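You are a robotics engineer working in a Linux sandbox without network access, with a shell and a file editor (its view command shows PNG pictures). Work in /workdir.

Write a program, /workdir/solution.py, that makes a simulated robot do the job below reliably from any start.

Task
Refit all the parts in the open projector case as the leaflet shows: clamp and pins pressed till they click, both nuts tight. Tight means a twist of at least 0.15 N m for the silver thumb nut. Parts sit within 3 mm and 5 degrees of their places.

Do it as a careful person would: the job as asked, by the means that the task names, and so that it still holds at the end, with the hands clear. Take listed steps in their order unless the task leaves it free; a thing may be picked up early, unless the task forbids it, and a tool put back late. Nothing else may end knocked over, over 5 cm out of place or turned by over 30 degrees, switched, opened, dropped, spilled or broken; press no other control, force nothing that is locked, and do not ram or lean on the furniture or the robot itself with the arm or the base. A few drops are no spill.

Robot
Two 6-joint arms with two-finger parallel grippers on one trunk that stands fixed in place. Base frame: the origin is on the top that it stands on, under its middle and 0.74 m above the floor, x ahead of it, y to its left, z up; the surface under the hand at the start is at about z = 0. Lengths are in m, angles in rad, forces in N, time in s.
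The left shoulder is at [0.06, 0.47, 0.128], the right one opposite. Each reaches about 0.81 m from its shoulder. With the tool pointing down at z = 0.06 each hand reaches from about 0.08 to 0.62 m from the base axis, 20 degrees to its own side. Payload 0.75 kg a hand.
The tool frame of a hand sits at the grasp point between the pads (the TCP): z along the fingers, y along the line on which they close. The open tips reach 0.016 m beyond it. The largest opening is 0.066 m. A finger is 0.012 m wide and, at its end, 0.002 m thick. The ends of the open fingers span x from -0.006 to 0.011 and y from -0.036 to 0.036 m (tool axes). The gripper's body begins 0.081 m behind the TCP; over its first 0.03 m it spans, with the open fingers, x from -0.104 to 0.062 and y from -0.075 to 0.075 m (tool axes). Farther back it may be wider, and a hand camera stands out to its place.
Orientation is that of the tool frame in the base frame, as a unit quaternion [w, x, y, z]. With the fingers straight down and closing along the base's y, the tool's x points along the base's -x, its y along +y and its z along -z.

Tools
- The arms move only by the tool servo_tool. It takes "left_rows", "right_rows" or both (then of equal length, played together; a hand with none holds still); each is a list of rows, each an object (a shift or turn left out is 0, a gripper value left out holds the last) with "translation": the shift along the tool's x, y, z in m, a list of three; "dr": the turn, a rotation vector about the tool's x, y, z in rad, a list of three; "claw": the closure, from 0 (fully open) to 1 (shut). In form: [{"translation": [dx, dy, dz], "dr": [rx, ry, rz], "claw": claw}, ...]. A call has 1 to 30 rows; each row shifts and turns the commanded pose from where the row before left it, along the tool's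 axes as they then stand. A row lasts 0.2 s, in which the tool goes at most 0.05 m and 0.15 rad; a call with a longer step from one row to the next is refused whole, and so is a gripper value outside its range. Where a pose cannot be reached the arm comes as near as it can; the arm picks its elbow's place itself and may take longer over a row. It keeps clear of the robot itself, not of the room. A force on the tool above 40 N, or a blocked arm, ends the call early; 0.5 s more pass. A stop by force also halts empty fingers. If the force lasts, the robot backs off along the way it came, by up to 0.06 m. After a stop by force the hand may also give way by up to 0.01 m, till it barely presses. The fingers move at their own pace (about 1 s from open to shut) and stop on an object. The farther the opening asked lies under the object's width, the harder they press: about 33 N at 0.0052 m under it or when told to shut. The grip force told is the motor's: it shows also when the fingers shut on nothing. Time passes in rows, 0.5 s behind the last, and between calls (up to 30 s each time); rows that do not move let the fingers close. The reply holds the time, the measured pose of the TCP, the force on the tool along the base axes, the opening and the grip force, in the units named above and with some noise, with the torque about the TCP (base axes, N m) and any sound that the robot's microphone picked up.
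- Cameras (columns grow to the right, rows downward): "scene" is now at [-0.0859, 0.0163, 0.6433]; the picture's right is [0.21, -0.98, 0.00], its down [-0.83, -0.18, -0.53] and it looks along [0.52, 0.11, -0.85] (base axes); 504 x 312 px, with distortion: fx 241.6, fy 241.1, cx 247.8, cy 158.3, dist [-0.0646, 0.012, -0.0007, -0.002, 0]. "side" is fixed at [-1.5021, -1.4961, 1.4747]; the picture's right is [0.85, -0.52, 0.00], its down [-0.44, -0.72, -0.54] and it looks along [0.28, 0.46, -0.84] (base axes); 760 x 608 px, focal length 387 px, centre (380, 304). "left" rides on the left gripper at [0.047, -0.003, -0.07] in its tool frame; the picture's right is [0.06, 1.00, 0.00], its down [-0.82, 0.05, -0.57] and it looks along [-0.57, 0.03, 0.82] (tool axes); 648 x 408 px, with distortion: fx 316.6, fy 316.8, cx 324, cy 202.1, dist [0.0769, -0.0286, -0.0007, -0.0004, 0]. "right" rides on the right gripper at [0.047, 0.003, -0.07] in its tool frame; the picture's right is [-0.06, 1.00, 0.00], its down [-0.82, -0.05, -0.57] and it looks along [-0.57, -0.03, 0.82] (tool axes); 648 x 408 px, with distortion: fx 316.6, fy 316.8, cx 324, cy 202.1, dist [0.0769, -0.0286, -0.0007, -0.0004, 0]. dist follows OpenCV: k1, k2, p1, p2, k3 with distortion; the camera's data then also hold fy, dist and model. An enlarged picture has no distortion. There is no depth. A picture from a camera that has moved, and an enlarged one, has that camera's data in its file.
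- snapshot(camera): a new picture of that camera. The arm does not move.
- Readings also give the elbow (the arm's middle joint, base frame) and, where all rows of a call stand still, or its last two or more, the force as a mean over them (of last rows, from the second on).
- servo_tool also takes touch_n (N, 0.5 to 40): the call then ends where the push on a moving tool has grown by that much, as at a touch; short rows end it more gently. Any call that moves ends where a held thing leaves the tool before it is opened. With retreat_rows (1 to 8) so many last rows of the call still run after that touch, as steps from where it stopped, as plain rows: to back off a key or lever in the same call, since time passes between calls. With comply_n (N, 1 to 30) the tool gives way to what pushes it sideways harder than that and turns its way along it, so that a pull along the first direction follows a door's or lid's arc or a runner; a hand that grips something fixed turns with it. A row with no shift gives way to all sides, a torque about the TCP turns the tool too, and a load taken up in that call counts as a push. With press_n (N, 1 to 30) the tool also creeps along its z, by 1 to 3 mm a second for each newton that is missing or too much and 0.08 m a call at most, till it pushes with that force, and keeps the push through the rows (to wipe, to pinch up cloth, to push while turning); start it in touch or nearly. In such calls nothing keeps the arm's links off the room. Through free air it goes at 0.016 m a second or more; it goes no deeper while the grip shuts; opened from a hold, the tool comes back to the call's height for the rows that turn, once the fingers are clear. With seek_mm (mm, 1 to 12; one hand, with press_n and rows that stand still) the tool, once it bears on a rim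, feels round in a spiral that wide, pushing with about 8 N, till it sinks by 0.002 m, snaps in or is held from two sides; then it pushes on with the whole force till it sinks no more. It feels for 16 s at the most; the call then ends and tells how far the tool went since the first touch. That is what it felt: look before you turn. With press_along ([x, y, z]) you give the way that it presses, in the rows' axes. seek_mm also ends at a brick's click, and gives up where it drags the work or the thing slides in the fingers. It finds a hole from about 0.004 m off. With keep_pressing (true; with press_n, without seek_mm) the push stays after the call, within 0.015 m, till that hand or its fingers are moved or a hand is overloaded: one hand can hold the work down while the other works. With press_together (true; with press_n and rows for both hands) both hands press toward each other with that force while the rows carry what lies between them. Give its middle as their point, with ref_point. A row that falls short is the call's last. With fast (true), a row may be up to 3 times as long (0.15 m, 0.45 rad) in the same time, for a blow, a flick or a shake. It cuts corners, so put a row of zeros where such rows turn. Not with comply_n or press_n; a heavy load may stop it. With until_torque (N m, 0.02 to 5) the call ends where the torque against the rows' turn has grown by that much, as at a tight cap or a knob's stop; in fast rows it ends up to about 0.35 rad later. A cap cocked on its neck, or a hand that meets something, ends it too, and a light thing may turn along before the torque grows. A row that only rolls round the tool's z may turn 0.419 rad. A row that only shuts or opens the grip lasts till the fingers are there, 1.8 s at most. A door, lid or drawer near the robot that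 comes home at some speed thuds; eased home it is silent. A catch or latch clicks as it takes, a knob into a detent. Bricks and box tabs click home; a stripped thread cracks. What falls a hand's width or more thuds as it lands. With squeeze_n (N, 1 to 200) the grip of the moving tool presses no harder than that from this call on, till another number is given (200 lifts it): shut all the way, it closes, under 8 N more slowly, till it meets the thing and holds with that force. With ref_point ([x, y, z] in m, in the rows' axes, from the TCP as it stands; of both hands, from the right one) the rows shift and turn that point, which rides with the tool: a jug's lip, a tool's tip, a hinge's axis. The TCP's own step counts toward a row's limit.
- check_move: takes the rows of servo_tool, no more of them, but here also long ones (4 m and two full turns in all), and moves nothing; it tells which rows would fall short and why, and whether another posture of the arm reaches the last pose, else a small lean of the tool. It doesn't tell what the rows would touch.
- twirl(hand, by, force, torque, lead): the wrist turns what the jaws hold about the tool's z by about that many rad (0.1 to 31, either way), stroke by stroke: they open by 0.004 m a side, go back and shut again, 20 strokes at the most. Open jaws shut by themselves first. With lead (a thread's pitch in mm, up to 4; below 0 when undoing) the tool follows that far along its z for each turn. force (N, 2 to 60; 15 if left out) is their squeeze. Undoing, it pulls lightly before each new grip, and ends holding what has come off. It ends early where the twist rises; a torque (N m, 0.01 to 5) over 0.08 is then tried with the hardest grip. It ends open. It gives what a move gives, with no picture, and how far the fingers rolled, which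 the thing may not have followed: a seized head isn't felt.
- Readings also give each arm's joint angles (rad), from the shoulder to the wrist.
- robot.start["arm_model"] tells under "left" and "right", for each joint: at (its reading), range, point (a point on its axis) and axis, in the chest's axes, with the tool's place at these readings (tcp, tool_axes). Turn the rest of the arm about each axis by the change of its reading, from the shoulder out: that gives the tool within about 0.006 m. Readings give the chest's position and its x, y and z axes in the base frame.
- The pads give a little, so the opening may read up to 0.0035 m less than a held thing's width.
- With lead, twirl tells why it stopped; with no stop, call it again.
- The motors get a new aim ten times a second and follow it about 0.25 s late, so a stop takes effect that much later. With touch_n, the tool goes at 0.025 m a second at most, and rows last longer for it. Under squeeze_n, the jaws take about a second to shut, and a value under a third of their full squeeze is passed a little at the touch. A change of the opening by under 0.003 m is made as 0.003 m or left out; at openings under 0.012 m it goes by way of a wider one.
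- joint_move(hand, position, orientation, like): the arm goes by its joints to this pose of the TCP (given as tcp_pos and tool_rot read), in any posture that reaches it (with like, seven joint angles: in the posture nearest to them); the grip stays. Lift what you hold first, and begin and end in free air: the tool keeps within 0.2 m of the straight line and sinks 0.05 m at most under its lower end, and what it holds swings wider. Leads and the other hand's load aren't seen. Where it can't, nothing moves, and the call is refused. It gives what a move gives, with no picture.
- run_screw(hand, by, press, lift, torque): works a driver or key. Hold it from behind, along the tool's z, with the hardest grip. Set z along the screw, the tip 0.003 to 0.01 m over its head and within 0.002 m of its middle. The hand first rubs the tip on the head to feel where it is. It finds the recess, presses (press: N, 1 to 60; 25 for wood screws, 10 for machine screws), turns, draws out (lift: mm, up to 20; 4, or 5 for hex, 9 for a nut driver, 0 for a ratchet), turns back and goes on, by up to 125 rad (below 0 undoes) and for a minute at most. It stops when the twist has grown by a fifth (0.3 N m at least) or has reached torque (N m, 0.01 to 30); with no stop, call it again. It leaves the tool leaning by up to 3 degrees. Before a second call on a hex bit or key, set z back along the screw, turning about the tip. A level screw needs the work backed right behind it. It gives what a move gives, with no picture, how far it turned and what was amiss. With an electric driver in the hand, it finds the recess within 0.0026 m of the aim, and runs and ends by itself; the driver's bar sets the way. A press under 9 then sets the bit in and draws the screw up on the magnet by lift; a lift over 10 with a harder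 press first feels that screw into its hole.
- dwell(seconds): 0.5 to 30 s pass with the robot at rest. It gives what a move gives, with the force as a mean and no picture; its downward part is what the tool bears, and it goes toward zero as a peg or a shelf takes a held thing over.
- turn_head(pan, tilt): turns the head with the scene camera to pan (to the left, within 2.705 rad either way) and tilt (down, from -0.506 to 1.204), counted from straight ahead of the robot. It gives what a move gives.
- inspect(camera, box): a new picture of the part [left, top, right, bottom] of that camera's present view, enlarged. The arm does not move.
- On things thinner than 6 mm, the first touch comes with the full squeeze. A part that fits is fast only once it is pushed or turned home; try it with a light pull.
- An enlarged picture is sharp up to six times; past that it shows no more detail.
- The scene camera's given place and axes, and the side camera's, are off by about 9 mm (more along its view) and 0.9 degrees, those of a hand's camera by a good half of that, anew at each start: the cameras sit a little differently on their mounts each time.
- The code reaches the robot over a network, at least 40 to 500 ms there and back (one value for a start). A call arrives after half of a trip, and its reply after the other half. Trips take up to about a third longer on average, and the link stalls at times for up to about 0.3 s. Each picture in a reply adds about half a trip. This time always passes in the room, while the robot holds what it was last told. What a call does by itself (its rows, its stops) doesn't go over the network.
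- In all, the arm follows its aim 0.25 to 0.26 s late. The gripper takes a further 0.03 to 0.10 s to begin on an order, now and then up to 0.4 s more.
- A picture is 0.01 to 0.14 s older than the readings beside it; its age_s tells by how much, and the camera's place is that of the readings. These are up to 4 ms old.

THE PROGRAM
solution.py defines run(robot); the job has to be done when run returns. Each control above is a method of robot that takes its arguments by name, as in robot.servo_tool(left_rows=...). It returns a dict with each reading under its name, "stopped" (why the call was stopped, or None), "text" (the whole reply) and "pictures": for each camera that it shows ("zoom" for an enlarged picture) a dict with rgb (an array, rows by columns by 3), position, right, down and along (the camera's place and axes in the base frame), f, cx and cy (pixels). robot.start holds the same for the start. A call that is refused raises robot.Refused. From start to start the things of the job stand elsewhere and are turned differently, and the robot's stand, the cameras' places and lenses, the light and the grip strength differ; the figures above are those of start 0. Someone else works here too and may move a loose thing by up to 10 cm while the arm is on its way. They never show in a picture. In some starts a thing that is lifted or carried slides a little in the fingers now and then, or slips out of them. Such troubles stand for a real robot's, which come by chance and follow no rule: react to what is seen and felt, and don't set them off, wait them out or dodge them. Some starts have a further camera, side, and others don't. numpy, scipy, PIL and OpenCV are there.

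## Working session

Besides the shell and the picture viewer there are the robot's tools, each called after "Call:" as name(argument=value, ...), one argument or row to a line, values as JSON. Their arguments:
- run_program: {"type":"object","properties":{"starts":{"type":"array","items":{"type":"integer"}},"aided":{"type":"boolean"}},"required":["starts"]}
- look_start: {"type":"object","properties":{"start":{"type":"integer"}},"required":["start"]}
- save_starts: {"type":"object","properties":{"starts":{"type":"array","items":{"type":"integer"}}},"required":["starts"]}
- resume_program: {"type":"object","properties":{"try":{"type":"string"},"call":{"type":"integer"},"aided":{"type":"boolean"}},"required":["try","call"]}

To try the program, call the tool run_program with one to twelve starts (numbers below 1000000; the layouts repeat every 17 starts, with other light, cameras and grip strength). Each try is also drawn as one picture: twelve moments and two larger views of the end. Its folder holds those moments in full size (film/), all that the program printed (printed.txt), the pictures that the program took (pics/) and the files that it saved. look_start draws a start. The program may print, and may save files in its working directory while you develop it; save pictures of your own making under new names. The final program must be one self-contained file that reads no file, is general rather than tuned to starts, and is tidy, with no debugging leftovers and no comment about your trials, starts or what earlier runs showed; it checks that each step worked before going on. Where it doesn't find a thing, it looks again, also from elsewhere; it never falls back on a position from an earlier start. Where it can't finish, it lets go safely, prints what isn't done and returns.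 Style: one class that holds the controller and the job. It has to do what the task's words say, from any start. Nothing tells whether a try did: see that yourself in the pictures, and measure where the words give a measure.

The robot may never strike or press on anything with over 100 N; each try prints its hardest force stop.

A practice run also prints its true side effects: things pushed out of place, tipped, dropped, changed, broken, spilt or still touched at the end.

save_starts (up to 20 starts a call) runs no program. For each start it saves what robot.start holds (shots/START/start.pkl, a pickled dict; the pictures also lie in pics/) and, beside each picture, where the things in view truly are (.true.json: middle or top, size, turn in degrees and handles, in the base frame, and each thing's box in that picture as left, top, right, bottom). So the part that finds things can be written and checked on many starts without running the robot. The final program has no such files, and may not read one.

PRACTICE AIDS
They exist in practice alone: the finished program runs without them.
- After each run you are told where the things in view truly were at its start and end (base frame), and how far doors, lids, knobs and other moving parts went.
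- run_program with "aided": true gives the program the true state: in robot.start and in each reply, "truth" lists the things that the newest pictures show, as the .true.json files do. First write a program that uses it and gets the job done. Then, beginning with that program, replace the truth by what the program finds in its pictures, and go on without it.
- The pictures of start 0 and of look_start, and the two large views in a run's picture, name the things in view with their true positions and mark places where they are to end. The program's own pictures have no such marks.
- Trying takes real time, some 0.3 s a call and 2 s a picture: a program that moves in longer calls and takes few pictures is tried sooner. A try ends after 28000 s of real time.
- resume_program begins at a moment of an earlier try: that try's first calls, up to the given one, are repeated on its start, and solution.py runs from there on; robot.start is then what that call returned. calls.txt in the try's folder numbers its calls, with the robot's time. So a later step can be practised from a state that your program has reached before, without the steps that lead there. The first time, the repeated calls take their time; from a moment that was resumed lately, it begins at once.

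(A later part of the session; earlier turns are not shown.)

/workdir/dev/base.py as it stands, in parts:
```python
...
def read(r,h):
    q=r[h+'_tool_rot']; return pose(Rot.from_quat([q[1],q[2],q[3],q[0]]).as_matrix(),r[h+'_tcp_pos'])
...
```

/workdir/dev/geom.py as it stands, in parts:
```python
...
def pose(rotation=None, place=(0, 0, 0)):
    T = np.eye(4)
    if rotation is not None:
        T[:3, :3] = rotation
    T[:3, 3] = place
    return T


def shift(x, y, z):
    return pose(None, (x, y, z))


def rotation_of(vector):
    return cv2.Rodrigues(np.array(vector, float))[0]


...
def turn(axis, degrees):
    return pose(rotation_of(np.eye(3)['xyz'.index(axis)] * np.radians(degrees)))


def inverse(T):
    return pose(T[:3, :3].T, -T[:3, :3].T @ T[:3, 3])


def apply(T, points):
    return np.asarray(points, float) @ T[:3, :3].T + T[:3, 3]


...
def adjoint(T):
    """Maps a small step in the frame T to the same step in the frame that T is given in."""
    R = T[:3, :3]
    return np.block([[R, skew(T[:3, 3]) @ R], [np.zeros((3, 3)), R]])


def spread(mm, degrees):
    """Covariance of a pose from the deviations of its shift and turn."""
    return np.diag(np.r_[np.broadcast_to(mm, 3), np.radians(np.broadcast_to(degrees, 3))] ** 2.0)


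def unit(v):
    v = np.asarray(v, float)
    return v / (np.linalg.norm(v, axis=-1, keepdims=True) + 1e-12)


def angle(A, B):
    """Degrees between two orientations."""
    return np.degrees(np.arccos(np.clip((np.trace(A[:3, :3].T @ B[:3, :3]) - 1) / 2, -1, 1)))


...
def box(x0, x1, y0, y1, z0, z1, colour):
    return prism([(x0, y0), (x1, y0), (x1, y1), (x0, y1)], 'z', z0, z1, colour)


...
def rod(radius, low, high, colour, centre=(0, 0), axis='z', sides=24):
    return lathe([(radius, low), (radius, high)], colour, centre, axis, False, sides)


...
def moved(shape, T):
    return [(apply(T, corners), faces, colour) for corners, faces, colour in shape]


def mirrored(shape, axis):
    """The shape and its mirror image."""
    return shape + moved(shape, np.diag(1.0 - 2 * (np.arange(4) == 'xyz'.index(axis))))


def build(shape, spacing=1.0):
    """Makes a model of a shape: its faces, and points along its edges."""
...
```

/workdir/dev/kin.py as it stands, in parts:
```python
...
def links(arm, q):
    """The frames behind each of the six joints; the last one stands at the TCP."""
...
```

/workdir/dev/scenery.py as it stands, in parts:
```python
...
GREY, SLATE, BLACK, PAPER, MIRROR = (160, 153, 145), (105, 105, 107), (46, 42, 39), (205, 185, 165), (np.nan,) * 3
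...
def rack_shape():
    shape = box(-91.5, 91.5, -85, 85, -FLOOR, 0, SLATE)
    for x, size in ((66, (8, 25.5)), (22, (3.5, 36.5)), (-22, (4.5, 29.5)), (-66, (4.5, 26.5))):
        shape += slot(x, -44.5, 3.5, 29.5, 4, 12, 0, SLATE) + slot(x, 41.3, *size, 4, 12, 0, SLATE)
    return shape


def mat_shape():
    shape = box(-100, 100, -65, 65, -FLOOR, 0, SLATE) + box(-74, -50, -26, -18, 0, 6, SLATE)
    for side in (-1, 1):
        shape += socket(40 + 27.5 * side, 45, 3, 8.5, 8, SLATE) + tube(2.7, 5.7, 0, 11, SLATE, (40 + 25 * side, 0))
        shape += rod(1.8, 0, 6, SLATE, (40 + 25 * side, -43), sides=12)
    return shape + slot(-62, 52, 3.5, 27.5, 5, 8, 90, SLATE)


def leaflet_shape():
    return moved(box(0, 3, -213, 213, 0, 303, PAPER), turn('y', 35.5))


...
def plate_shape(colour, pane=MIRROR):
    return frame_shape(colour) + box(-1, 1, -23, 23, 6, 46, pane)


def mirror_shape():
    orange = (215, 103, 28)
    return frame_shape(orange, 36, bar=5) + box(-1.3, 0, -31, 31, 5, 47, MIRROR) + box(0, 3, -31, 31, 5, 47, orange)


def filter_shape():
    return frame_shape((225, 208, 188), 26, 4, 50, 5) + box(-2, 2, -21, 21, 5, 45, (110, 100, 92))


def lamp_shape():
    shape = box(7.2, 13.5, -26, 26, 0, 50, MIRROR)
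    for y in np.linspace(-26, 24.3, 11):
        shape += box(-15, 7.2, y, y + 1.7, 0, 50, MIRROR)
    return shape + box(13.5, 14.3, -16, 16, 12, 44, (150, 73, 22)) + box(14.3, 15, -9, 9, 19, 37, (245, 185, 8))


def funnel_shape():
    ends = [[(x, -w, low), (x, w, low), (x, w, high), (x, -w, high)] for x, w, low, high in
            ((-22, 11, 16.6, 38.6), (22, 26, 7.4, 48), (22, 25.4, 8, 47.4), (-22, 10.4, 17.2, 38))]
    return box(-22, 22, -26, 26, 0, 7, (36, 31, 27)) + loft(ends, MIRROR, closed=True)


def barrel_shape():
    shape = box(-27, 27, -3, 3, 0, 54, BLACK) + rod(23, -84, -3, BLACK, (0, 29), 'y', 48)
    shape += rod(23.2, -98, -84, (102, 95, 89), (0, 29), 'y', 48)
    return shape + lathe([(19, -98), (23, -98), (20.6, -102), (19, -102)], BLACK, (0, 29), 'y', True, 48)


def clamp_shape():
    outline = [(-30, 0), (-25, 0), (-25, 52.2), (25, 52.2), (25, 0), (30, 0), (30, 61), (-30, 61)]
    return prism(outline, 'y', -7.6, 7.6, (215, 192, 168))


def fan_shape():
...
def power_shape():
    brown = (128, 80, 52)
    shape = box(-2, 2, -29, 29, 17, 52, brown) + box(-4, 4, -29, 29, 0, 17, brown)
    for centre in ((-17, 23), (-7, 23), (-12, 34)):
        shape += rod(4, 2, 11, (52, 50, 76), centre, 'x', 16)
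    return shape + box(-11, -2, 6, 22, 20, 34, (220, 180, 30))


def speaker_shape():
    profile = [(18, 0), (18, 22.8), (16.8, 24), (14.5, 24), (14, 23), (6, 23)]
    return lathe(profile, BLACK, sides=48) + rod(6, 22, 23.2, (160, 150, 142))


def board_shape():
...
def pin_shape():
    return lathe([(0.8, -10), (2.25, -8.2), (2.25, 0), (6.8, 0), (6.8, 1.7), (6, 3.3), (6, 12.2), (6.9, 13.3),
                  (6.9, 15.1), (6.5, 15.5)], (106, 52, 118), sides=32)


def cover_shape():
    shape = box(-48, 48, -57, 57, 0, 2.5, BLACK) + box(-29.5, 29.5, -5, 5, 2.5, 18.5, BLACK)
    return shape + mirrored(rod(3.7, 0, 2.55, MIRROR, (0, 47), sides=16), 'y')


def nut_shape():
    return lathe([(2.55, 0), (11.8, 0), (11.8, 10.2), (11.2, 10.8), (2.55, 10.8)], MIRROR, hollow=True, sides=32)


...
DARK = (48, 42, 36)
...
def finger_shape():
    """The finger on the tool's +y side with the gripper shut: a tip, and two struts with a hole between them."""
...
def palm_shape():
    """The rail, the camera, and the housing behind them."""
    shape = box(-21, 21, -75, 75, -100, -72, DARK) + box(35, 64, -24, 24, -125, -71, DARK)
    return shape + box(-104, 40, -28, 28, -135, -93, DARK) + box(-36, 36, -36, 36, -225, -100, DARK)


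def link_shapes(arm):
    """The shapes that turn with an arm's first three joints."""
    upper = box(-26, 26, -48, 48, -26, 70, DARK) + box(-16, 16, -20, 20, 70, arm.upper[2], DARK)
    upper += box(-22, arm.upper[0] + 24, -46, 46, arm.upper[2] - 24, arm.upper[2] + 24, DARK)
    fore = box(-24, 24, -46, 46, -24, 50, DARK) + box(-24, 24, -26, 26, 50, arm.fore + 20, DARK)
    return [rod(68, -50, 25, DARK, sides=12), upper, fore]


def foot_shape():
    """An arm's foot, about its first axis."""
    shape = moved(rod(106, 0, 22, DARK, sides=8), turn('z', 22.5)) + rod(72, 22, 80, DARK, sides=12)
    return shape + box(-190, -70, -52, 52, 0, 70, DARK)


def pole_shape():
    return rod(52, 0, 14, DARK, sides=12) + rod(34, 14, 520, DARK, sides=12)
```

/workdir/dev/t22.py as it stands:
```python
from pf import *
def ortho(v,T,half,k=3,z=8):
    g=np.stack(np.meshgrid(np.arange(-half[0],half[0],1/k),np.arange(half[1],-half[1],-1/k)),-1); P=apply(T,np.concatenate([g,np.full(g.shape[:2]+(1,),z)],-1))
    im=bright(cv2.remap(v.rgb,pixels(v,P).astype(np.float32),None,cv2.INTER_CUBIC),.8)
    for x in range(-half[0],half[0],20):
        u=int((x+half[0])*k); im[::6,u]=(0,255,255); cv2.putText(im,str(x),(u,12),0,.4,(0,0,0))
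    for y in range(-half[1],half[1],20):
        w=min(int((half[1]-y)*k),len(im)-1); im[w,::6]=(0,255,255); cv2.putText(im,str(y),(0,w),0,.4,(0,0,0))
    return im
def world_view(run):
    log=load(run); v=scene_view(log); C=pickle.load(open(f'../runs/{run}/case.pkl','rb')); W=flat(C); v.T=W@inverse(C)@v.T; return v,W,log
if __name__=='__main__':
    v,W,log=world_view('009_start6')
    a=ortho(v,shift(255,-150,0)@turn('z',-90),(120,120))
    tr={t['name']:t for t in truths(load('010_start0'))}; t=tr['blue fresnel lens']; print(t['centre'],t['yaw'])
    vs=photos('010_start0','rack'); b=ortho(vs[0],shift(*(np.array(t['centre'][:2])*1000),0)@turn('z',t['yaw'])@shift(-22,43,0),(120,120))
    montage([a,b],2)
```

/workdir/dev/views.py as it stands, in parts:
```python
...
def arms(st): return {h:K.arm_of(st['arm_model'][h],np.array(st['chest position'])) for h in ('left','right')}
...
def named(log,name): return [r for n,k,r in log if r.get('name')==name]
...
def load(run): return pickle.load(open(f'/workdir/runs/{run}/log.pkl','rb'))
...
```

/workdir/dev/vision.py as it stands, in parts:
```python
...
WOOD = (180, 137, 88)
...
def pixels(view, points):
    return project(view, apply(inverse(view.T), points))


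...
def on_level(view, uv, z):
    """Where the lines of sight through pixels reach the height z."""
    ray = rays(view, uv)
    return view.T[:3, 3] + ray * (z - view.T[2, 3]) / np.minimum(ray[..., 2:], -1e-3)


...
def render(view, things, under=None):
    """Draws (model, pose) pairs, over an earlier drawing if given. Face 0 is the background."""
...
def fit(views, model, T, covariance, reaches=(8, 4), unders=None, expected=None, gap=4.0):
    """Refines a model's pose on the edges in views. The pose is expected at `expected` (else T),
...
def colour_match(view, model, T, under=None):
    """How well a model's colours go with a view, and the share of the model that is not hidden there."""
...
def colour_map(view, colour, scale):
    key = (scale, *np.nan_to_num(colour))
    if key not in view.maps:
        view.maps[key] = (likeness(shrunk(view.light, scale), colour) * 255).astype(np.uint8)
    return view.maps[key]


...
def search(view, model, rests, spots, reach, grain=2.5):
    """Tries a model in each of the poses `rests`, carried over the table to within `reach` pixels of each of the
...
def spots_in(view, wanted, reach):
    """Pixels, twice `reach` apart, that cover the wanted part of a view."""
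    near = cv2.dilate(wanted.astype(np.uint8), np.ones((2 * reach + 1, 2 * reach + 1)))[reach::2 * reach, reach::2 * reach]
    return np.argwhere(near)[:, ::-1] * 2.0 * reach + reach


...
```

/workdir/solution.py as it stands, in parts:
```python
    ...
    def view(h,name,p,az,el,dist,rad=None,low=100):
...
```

View /workdir/v/a.png

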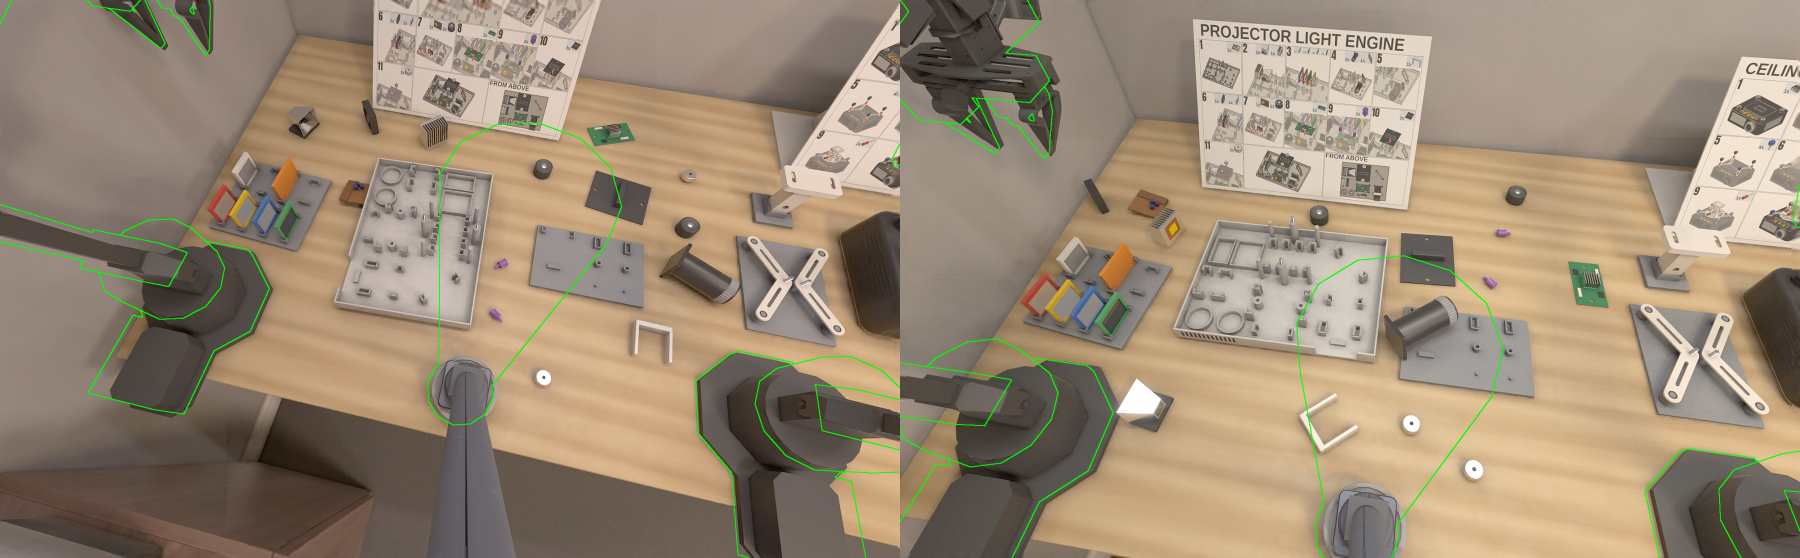

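```bash
cd /workdir/dev; python - <<'E'
s=open('scenery.py').read()
s=s.replace("""    return [rod(68, -50, 25, DARK, sides=12), upper, fore]""","""    return [box(-26, 26, -48, 48, -50, 0, DARK), upper, fore]""")
s=s.replace("""    upper = box(-26, 26, -48, 48, -26, 70, DARK) + box(-16, 16, -20, 20, 70, arm.upper[2], DARK)""","""    upper = box(-24, 24, -48, 48, -24, 45, DARK) + box(-14, 14, -14, 14, 45, arm.upper[2], DARK)""")
s=s.replace("""    return rod(52, 0, 14, DARK, sides=12) + rod(34, 14, 520, DARK, sides=12)""","""    leaning = np.eye(4)
    leaning[0, 2] = -0.24
    return rod(54, 0, 24, DARK, sides=12) + moved(rod(24, 24, 540, DARK, sides=12), leaning)""")
open('scenery.py','w').write(s)
E
cat > parts.py <<'E'
from scenery import *


# ---------------------------------------------------------------- solids, for keeping things apart

def solid_of(shape):
    """The convex hulls of a shape's pieces, as (low corner, high corner, planes)."""
    hulls = [ConvexHull(corners) for corners, _, _ in shape]
    return [(hull.min_bound, hull.max_bound, np.unique(hull.equations.round(5), axis=0)) for hull in hulls]


def distance(solid, points, most):
    """How far points, given in a solid's frame, stay out of it; `most` at the most."""
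    for low, high, planes in solid:
        near = points[((points > low - most) & (points < high + most)).all(1)]
        if len(near):
            most = min(most, (near @ planes[:, :3].T + planes[:, 3]).max(1).min())
    return most


def thinned(points, spacing):
    return points[np.unique(np.floor(points / spacing) @ (1e8, 1e4, 1), return_index=True)[1]]


def cloud_of(model, spacing):
    """Points all over a model's surface."""
    points = [model.corners, model.points[model.sharp]]
    for face, normal in zip(model.faces, model.normals):
        corners = model.corners[face]
        if normal.any():
            along = unit(corners[1] - corners[0])
            axes = np.array([along, np.cross(normal, along)])
            flat = ((corners - corners[0]) @ axes.T).astype(np.float32)
            grid = itertools.product(*(np.arange(a + spacing / 2, b, spacing) for a, b in zip(flat.min(0), flat.max(0))))
            points += [[corners[0] + p @ axes] for p in grid if cv2.pointPolygonTest(flat, p, False) > 0]
    points = np.concatenate(points)
    return np.r_[thinned(points, spacing / 2), thinned(model.corners, spacing / 4)]


# ---------------------------------------------------------------- what there is to know of each part

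X, Y, Z = np.eye(3)
SIDES = (-Z, X, -X, Y, -Y, Z)


def lying(model, down):
    """The pose in which a model rests on the table with about this direction down."""
    planes = ConvexHull(model.corners).equations
    plane = planes[(planes[:, :3] @ unit(down)).argmax()]
    axis = np.cross(plane[:3], -Z)
    axis = unit(axis) if np.linalg.norm(axis) > 1e-6 else X
    return pose(rotation_of(axis * np.arccos(np.clip(-plane[2], -1, 1))), (0, 0, -plane[3]))


def symmetries_of(middle, **folds):
    """The turns about its middle that leave a part looking the same."""
    turns = [[turn(axis, 360 * k / fold) for k in range(fold)] for axis, fold in folds.items()]
    return [shift(*middle) @ np.linalg.multi_dot([np.eye(4), np.eye(4), *each]) @ shift(*-middle)
            for each in itertools.product(*turns)]


def kind_of(shape, cue, downs, grips, entry, **folds):
    """A kind of part. `cue` is its most telling colour; `downs` are the directions that may point down as it lies,
    the usual one first; `entry` is how deep it goes into its guides. A grip is (middle, closing direction, width,
    how far the fingertips pass the middle, drawback)."""
    model = build(shape, 0.7)
    return Record(model=model, cue=model.palette[cue], rests=[lying(model, down) for down in downs], grips=grips,
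                  entry=entry, symmetries=symmetries_of(model.middle, **folds), cloud=cloud_of(model, 3.0),
                  hull=solid_of([(model.corners, None, None)]), round=folds.get('z', 1) > 4, grasps=None)


def flat_grips(width, length, height, depth=5):
    """Grips for a plate: by its faces along the top, and across its edges for when it has fallen over."""
    grips = [((0, y, height - 6), X, width, depth, abs(y) / 30) for y in (0, -16, 16)]
    past = width / 2 - 1
    return grips + [((0, y, height / 2), Z, height, past, 1) for y in (-14, 14)] + [((0, 0, 16), Y, length, past, 2)]


def catalogue():
    """The parts in the leaflet's order, each (name, kind, place in the case)."""
    def plate(*colours):
        return kind_of(plate_shape(*colours), 0, (-Z, X, Y), flat_grips(6, 58, 52), 22, z=2, x=2)

    funnel = kind_of(funnel_shape(), 1, (-Z, X, (-1, 0, -0.1), (0, 1, 0.2), (0, -1, 0.2), (-0.2, 0, 1)),
                     [((0, 0, 32), X, 44, 5, 0), ((18, 0, 34), Y, 51, 5, 2), ((0, 0, 4), Y, 52, 2, 3)], 10)
    lamp = kind_of(lamp_shape(), 0, SIDES, [((0, 0, 34), Y, 52, 5, 0), ((0, 0, 16), Y, 52, 5, 1),
                                            ((0, 0, 44), X, 29, 2, 1), ((0, 0, 25), Z, 50, 5, 2)], 12)
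    barrel = kind_of(barrel_shape(), 0, (-Z, X, -X, Z, Y, -Y), [((0, y, 29), axis, 46, 7, abs(y + 42) / 20 + cost)
                     for y in (-42, -25, -62) for axis, cost in ((X, 0), (Z, 1))], 18)
    mirror = kind_of(mirror_shape(), 0, (-Z, X, -X, Y), flat_grips(6, 72, 52)[:-1], 22, x=2)
    clamp = kind_of(clamp_shape(), 0, (Y, -Z, Z, X), [((x, 0, 57), Y, 15, 3, abs(x) / 15) for x in (0, -16, 16)]
                    + [((27.5, 0, z), X, 5, 4, 0) for z in (14, 32)] + [((27.5, 0, 16), Y, 15, 4, 1)]
                    + [((x, 0, 56.6), Z, 9, 4, 0.5) for x in (0, 14)], 12, z=2)
    fan = kind_of(fan_shape(), 0, (-Z, X), [((0, 0, 34), Y, 50, 5, 0), ((0, 16, 43), X, 15, 4, 0.5),
                                            ((0, 0, 14), Y, 50, 5, 1)], 18, z=2, x=4)
    sieve = kind_of(filter_shape(), 0, (-Z, X, Y), flat_grips(8, 52, 50), 20, z=2, x=2)
    power = kind_of(power_shape(), 0, ((-1, 0, -0.2), (1, 0, -0.3), -Z, (-1, -0.5, 0.3), (1, 0.5, 0.2)),
                    [((0, y, 46), X, 4, 5, abs(y) / 30) for y in (0, -17, 17)]
                    + [((0, y, 26), Z, 52, 3, 0.5) for y in (0, -17, 17)]
                    + [((0, 0, z), Y, 58, 3, 1) for z in (12, 24)] + [((0, 0, 9), X, 8, 4, 1)], 16)
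    speaker = kind_of(speaker_shape(), 0, (-Z, Z, X), [((0, 0, 17), X, 36, 4, 0), ((0, 0, 6), X, 36, 3, 1),
                                                       ((0, 0, 12), Z, 24, 5, 2)], 9, z=24)
    board = kind_of(board_shape(), 0, (-Z, (0, 0.8, 0.7), (0.4, 0, 1), Z),
                    [((0, 0, 11), Y, 24, 4, 0), ((0, 0, 11), X, 24, 4, 0.3), ((30, 0, 1), Y, 52, 3, 3),
                     ((39, 14, 1), Z, 2, 4, 3)], 7, z=2)
    pin = kind_of(pin_shape(), 0, (X, Z), [((0, 0, 8), X, 13, 4, 0), ((0, 0, -6.3), X, 4.5, 4.5, 0.5)], 10, z=24)
    cover = kind_of(cover_shape(), 0, (-Z, (0, 0.3, 1)), [((x, 0, 11), Y, 10, 5, abs(x) / 15) for x in (0, -18, 18)]
                    + [((x, 48, 1.2), Z, 2.5, 5, 3) for x in (-25, 25)], 15, z=2)
    nut = kind_of(nut_shape(), 0, (-Z, X), [((0, 0, 6), X, 23.5, 3.5, 0), ((0, 0, 5.4), Z, 11, 5, 2)], 6, z=24, x=2)
    parts = [('funnel', funnel, -87, 55, 0, 0), ('lamp block', lamp, -133, 55, 0, 0),
             ('blue lens', plate((55, 90, 160)), -45, 55, 0, 0), ('red glass', plate((190, 45, 35)), -21, 55, 0, 0),
             ('green panel', plate((55, 125, 55), (45, 42, 35)), 3, 55, 0, 0),
             ('yellow lens', plate((215, 165, 28)), 27, 55, 0, 0), ('lens barrel', barrel, 100, -22, 0, 0),
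             ('mirror', mirror, 100, 55, 0, 45), ('clamp', clamp, 100, -75, 0, 0), ('fan', fan, -112, -18, 0, 0),
             ('filter', sieve, -145, -18, 0, 0), ('power board', power, -5, -94, 0, 90),
             ('first speaker', speaker, -131, -85, 0, 0), ('second speaker', speaker, -78, -85, 0, 0),
             ('main board', board, -5, -46, 19.8, 0), ('first pin', pin, -41, -46, 21.6, 0),
             ('second pin', pin, 31, -46, 21.6, 0), ('cover', cover, -9, 55, 53, 0),
             ('first nut', nut, -9, 8, 55.5, 0), ('second nut', nut, -9, 102, 55.5, 0)]
    return [Record(name=name, kind=kind, place=shift(x, y, z) @ turn('z', yaw), T=None, done=False)
            for name, kind, x, y, z, yaw in parts]
E
cat > detect.py <<'E'
from vision import *
from parts import *


def turned_rests(model, rests, symmetries=(np.eye(4),), step=6.0):
    """Poses of rest in all headings that look different, so close that the model's ends move by `step` mm."""
    poses = []
    for rest in rests:
        span = 360 / sum(abs(rest[2, :3] @ S[:3, :3] @ rest[2, :3] - 1) < 1e-3 for S in symmetries)
        count = int(np.ceil(np.radians(span) * max(model.radius, 25) / step)) if span > 20 else 1
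        poses += [turn('z', span * k / count) @ rest for k in range(count)]
    return poses


def judge(view, model, T, covariance, under, reaches=(8, 5, 3)):
    """Fits a model to a view, and rates how surely it is there (0 to 1)."""
    found = fit([view], model, T, covariance, reaches, [under])
    match, found.share = colour_match(view, model, found.T, under)
    found.quality = found.score * match * min(1.0, 0.4 + found.share) * min(1.0, found.count / 30)
    return found


def upright_spread(T, mm, degrees, middle=(0, 0, 0)):
    """The covariance, in the frame T, for deviations along the base's axes and about the point `middle` of T."""
    A = adjoint(inverse(T) @ shift(*apply(T, middle)))
    return A @ spread(mm, degrees) @ A.T


def best_fits(view, model, tries, under, count, mm, degrees):
    """Judges the first few tries that differ from each other."""
    chosen = []
    for _, T in tries:
        apart = [np.linalg.norm(apply(T, model.middle) - apply(other, model.middle)) for other in chosen]
        near = [other for other, d in zip(chosen, apart) if d < 0.6 * model.radius]
        if len(near) < 4 and all(angle(T, other) > 20 or np.abs(T - other)[:3, 3].max() > 12 for other in near):
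            chosen.append(T)
            if len(chosen) == count:
                break
    found = [judge(view, model, T, upright_spread(T, mm, degrees, model.middle), under, (12, 8, 5, 3)) for T in chosen]
    return sorted(found, key=lambda f: -f.quality)


def spots_of(view, wanted, colour, reach):
    """Pixels that cover the patches of a colour in the wanted part of a view (a mask a quarter its size)."""
    wanted = wanted & (colour_map(view, colour, 4) > 110)
    wanted = cv2.morphologyEx(wanted.astype(np.uint8), cv2.MORPH_OPEN, np.ones((2, 2)))
    return spots_in(view, wanted, reach // 4) * 4


def ground_of(view):
    """The points of the table behind every fourth pixel."""
    return on_level(view, np.indices((view.size[::-1] + 3) // 4).transpose(1, 2, 0)[..., ::-1] * 4.0, 0)


def unexplained(view, drawn):
    """Which of every fourth pixel shows neither the table nor what is drawn there."""
    colours = drawn.colours[drawn.face[::4, ::4]]
    known = colour_map(view, WOOD, 4) > 150
    known |= np.isnan(colours[..., 0]) & (drawn.face[::4, ::4] > 0)
    for colour in map(tuple, np.unique(drawn.colours[~np.isnan(drawn.colours[:, 0])], axis=0)):
        here = cv2.dilate((colours == colour).all(2).astype(np.uint8), np.ones((3, 3))) > 0
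        known |= here & ((colour_map(view, colour, 4) > 90) | (colour in (DARK, PAPER)))
    return ~known


def find_board(view, model, height, wanted, under):
    """The best fits of a large thing that stands level on the table."""
    rests = turned_rests(model, [shift(0, 0, height)], step=11)
    tries = search(view, model, rests, spots_of(view, wanted, model.palette[0], 64), 64, 5)
    chosen = []
    for _, T in tries:
        if len(chosen) < 5 and all(angle(T, other) > 15 or np.abs(T - other)[:3, 3].max() > 40 for other in chosen):
            chosen.append(T)
    tries = [search(view, model, [T @ turn('z', a + b) for b in range(-4, 5)], pixels(view, apply(T, [model.middle])),
                    20)[0] for T in chosen for a in (0, 180)]
    return best_fits(view, model, sorted(tries, key=lambda t: -t[0]), under, 4, (8, 8, 6), (0.8, 0.8, 1.5))
E
cat > t27.py <<'E'
from t22 import *
from detect import *
import sys
t=time.time(); PARTS=catalogue(); print('cat',time.time()-t)
RACK,MAT,LEAF=build(rack_shape()),build(mat_shape()),build(leaflet_shape(),2)
NAMES={'funnel':'light funnel','lamp block':'finned lamp block','blue lens':'blue fresnel lens','red glass':'red heat glass','green panel':'green picture panel','yellow lens':'yellow fresnel lens','lens barrel':'lens barrel','mirror':'orange folding mirror','fan':'cooling fan','filter':'white air filter','power board':'brown power board','first speaker':'round speaker','second speaker':'round speaker','main board':'green main board','cover':'optics cover'}
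def robot(log):
    st=named(log,'whole')[0]['state']; th=[(build(pole_shape(),4),np.eye(4))]
    for h,a in arms(log[0][2]).items():
        F=links(a,qof(a,st,h)); th+=[(build(s,4),T) for s,T in zip(link_shapes(a),F)]+[(build(palm_shape(),4),F[5]),(build(foot_shape(),4),shift(*a.shoulder[:2],0))]
        th+=[(build(mirrored(moved(finger_shape(),shift(0,33,0)),'y'),3),F[5])]
    return th
def scenery(run):
    v,W,log=world_view(run); th=robot(log)+[(CASE,W)]; G=ground_of(v); zone=(G[...,0]>20)&(G[...,0]<760)&(G[...,1]>-430)&(G[...,1]<720); t=time.time(); msg=run
    flat_=[]
    for m,z in ((LEAF,0),(RACK,8),(MAT,8)):
        under=render(v,th); r=find_board(v,m,z,unexplained(v,render(v,flat_,under))&(zone|(m is LEAF)),under)
        msg+=' | %.2f %.2f %s z%.1f'%(r[0].quality,r[1].quality if len(r)>1 else 0,r[0].T[:2,3].round(),r[0].T[2,3]); (th if m is LEAF else flat_).append((m,r[0].T))
    print(msg,round(time.time()-t,1),flush=True); pickle.dump([T for m,T in th[-1:]+flat_],open(f'../runs/{run}/scen.pkl','wb'))
RUNS=[f'009_start{s}' for s in range(9)]+['010_start9','010_start10']
if __name__=='__main__':
    from multiprocessing import Pool
    Pool(2).map(scenery,RUNS)
E
export OMP_NUM_THREADS=1 OPENBLAS_NUM_THREADS=1; time python t27.py
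```

```text
cat 0.20705604553222656
009_start0 | 0.74 0.71 [579. 109.] z-13.7 | 0.32 0.24 [256. 407.] z6.3 | 0.68 0.38 [ 265. -167.] z6.2 4.3
009_start2 | 0.70 0.44 [592. 277.] z1.8 | 0.29 0.25 [281. 559.] z5.1 | 0.73 0.44 [285. -26.] z4.6 4.3
009_start3 | 0.77 0.39 [581. 115.] z-10.4 | 0.30 0.23 [273. 436.] z7.7 | 0.74 0.40 [ 275. -186.] z5.2 3.0
009_start1 | 0.74 0.41 [581. 289.] z-3.6 | 0.13 0.05 [330. 402.] z12.1 | 0.72 0.42 [277. -23.] z5.0 3.5
009_start4 | 0.75 0.47 [564. 150.] z-5.9 | 0.29 0.21 [299. 465.] z7.1 | 0.59 0.36 [ 279. -154.] z6.8 2.8
009_start6 | 0.74 0.30 [591. 180.] z-5.4 | 0.13 0.12 [329. 194.] z16.8 | 0.59 0.33 [ 277. -141.] z5.0 2.9
009_start5 | 0.59 0.40 [569. 162.] z-1.7 | 0.31 0.20 [251. 485.] z8.1 | 0.56 0.34 [ 272. -141.] z4.9 3.2
009_start7 | 0.39 0.27 [671. 337.] z-3.5 | 0.14 0.08 [384. 360.] z12.0 | 0.19 0.11 [362. 390.] z11.5 3.3
009_start8 | 0.73 0.41 [584. 171.] z-4.6 | 0.29 0.21 [277. 465.] z7.4 | 0.69 0.38 [ 272. -132.] z5.2 3.0
010_start10 | 0.74 0.45 [582. 225.] z-3.7 | 0.14 0.12 [352. 308.] z8.3 | 0.61 0.39 [275. -82.] z5.2 2.9
010_start9 | 0.71 0.42 [599. 126.] z-3.3 | 0.24 0.12 [262. 433.] z4.3 | 0.62 0.36 [ 289. -168.] z6.6 2.8
real	0m29.083s
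user	0m53.471s
sys	0m0.723s
```

```bash
cd /workdir/dev; cat > t28.py <<'E'
from views import *
log=load('010_start0'); st=log[0][2]
print({k:(v if k!='rgb' else v.shape) for k,v in st['pictures']['scene'].items()})
n=0
for nm,k,r in log:
    if nm=='inspect' and (r['name'] in('whole','barrel') or (r['name']=='tile' and k['box'][0]==k['box'][1]*126//78)):
        p=r['pictures']['zoom']; s=st['pictures'][k['camera']]; H,Wd=p['rgb'].shape[:2]; n+=1
        if n<9: print(k,(Wd,H),round(p['f']),np.round([s['cx']-p['cx']/p['f']*s['f'],s['cy']-p['cy']/p['f']*s['f'],s['cx']+(Wd-p['cx'])/p['f']*s['f'],s['cy']+(H-p['cy'])/p['f']*s['f']]),list(r.keys())[:6] if n==1 else '')
for run in [f'009_start{s}' for s in range(9)]:
    log=load(run); p=named(log,'whole')[0]['pictures']['zoom']; a=p['along']; s=log[0][2]; b=s['pictures']['scene']['along']
    print(np.round(p['position'],2),round(p['f']),p['rgb'].shape[:2],np.round([np.arctan2(a[1],a[0]),-np.arcsin(a[2])],2),s['head pan, tilt'],np.round([np.arctan2(b[1],b[0]),-np.arcsin(b[2])],2),np.round(s['left_tcp_pos'],2),np.round(s['right_tcp_pos'],2),s['pictures']['left']['rgb'].shape[:2],round(s['pictures']['left']['f']))
E
python t28.py
```

```text
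{'position': array([-0.0859,  0.0163,  0.6433]), 'right': array([ 0.2146, -0.9767,  0.    ]), 'down': array([-0.8269, -0.1817, -0.5322]), 'along': array([ 0.5198,  0.1142, -0.8466]), 'f': 241.6, 'cx': 247.8, 'cy': 158.3, 'fy': 241.1, 'dist': array([-0.0646,  0.012 , -0.0007, -0.002 ,  0.    ]), 'model': 'radial', 'age_s': 0.101, 'rgb': (312, 504, 3)}
{'camera': 'scene', 'box': [0, 0, 504, 312]} (504, 313) 222 [-20. -14. 530. 327.] ['stopped', 'text', '0.92 times; it has an f, cx and cy of its own', 'truth', 'pictures', 'wall']
{'camera': 'scene', 'box': [0, 0, 126, 78]} (504, 313) 857 [-18. -12. 124.  76.] 
{'camera': 'scene', 'box': [126, 78, 252, 156]} (504, 313) 947 [124.  76. 252. 156.] 
{'camera': 'scene', 'box': [252, 156, 378, 234]} (504, 313) 938 [252. 156. 382. 237.] 
{'camera': 'scene', 'box': [378, 234, 504, 312]} (504, 313) 831 [382. 236. 528. 327.] 
{'camera': 'right', 'box': [131, 0, 512, 223]} (648, 411) 551 [136.   1. 508. 237.] 
{'camera': 'right', 'box': [139, 0, 516, 222]} (648, 411) 557 [143.   1. 512. 234.] 
{'camera': 'right', 'box': [144, 0, 517, 217]} (648, 411) 562 [148.   1. 513. 232.] 
[-0.09  0.02  0.64] 222 (313, 504) [0.22 1.01] [0.216, 1.009] [0.22 1.01] [0.29 0.2  0.28] [ 0.35 -0.05  0.22] (408, 648) 317
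[-0.09  0.03  0.65] 213 (313, 504) [0.38 0.95] [0.382, 0.946] [0.38 0.95] [0.27 0.36 0.31] [ 0.4  -0.47  0.2 ] (408, 648) 317
[-0.09  0.03  0.64] 192 (313, 504) [0.37 1.06] [0.372, 1.059] [0.37 1.06] [0.3  0.42 0.35] [ 0.4  -0.47  0.2 ] (408, 648) 317
[-0.1   0.01  0.63] 214 (313, 504) [0.22 1.15] [0.222, 1.15] [0.22 1.15] [0.38 0.29 0.25] [ 0.28 -0.06  0.25] (408, 648) 317
[-0.09  0.02  0.64] 213 (313, 504) [0.36 1.08] [0.356, 1.075] [0.36 1.08] [0.39 0.44 0.25] [ 0.35 -0.04  0.22] (408, 648) 317
[-0.08  0.01  0.64] 241 (313, 504) [0.14 1.01] [0.145, 1.011] [0.14 1.01] [0.35 0.38 0.28] [ 0.4  -0.47  0.2 ] (408, 648) 317
[-0.08  0.01  0.65] 254 (313, 504) [0.14 0.95] [0.145, 0.948] [0.14 0.95] [0.32 0.48 0.25] [ 0.4  -0.47  0.2 ] (408, 648) 317
[-0.1   0.03  0.64] 226 (313, 504) [0.51 1.11] [0.513, 1.108] [0.51 1.11] [0.27 0.38 0.34] [ 0.4  -0.47  0.2 ] (408, 648) 317
[-0.08  0.01  0.65] 242 (313, 504) [0.11 0.92] [0.113, 0.918] [0.11 0.92] [0.3  0.29 0.29] [ 0.4  -0.47  0.2 ] (408, 648) 317
```

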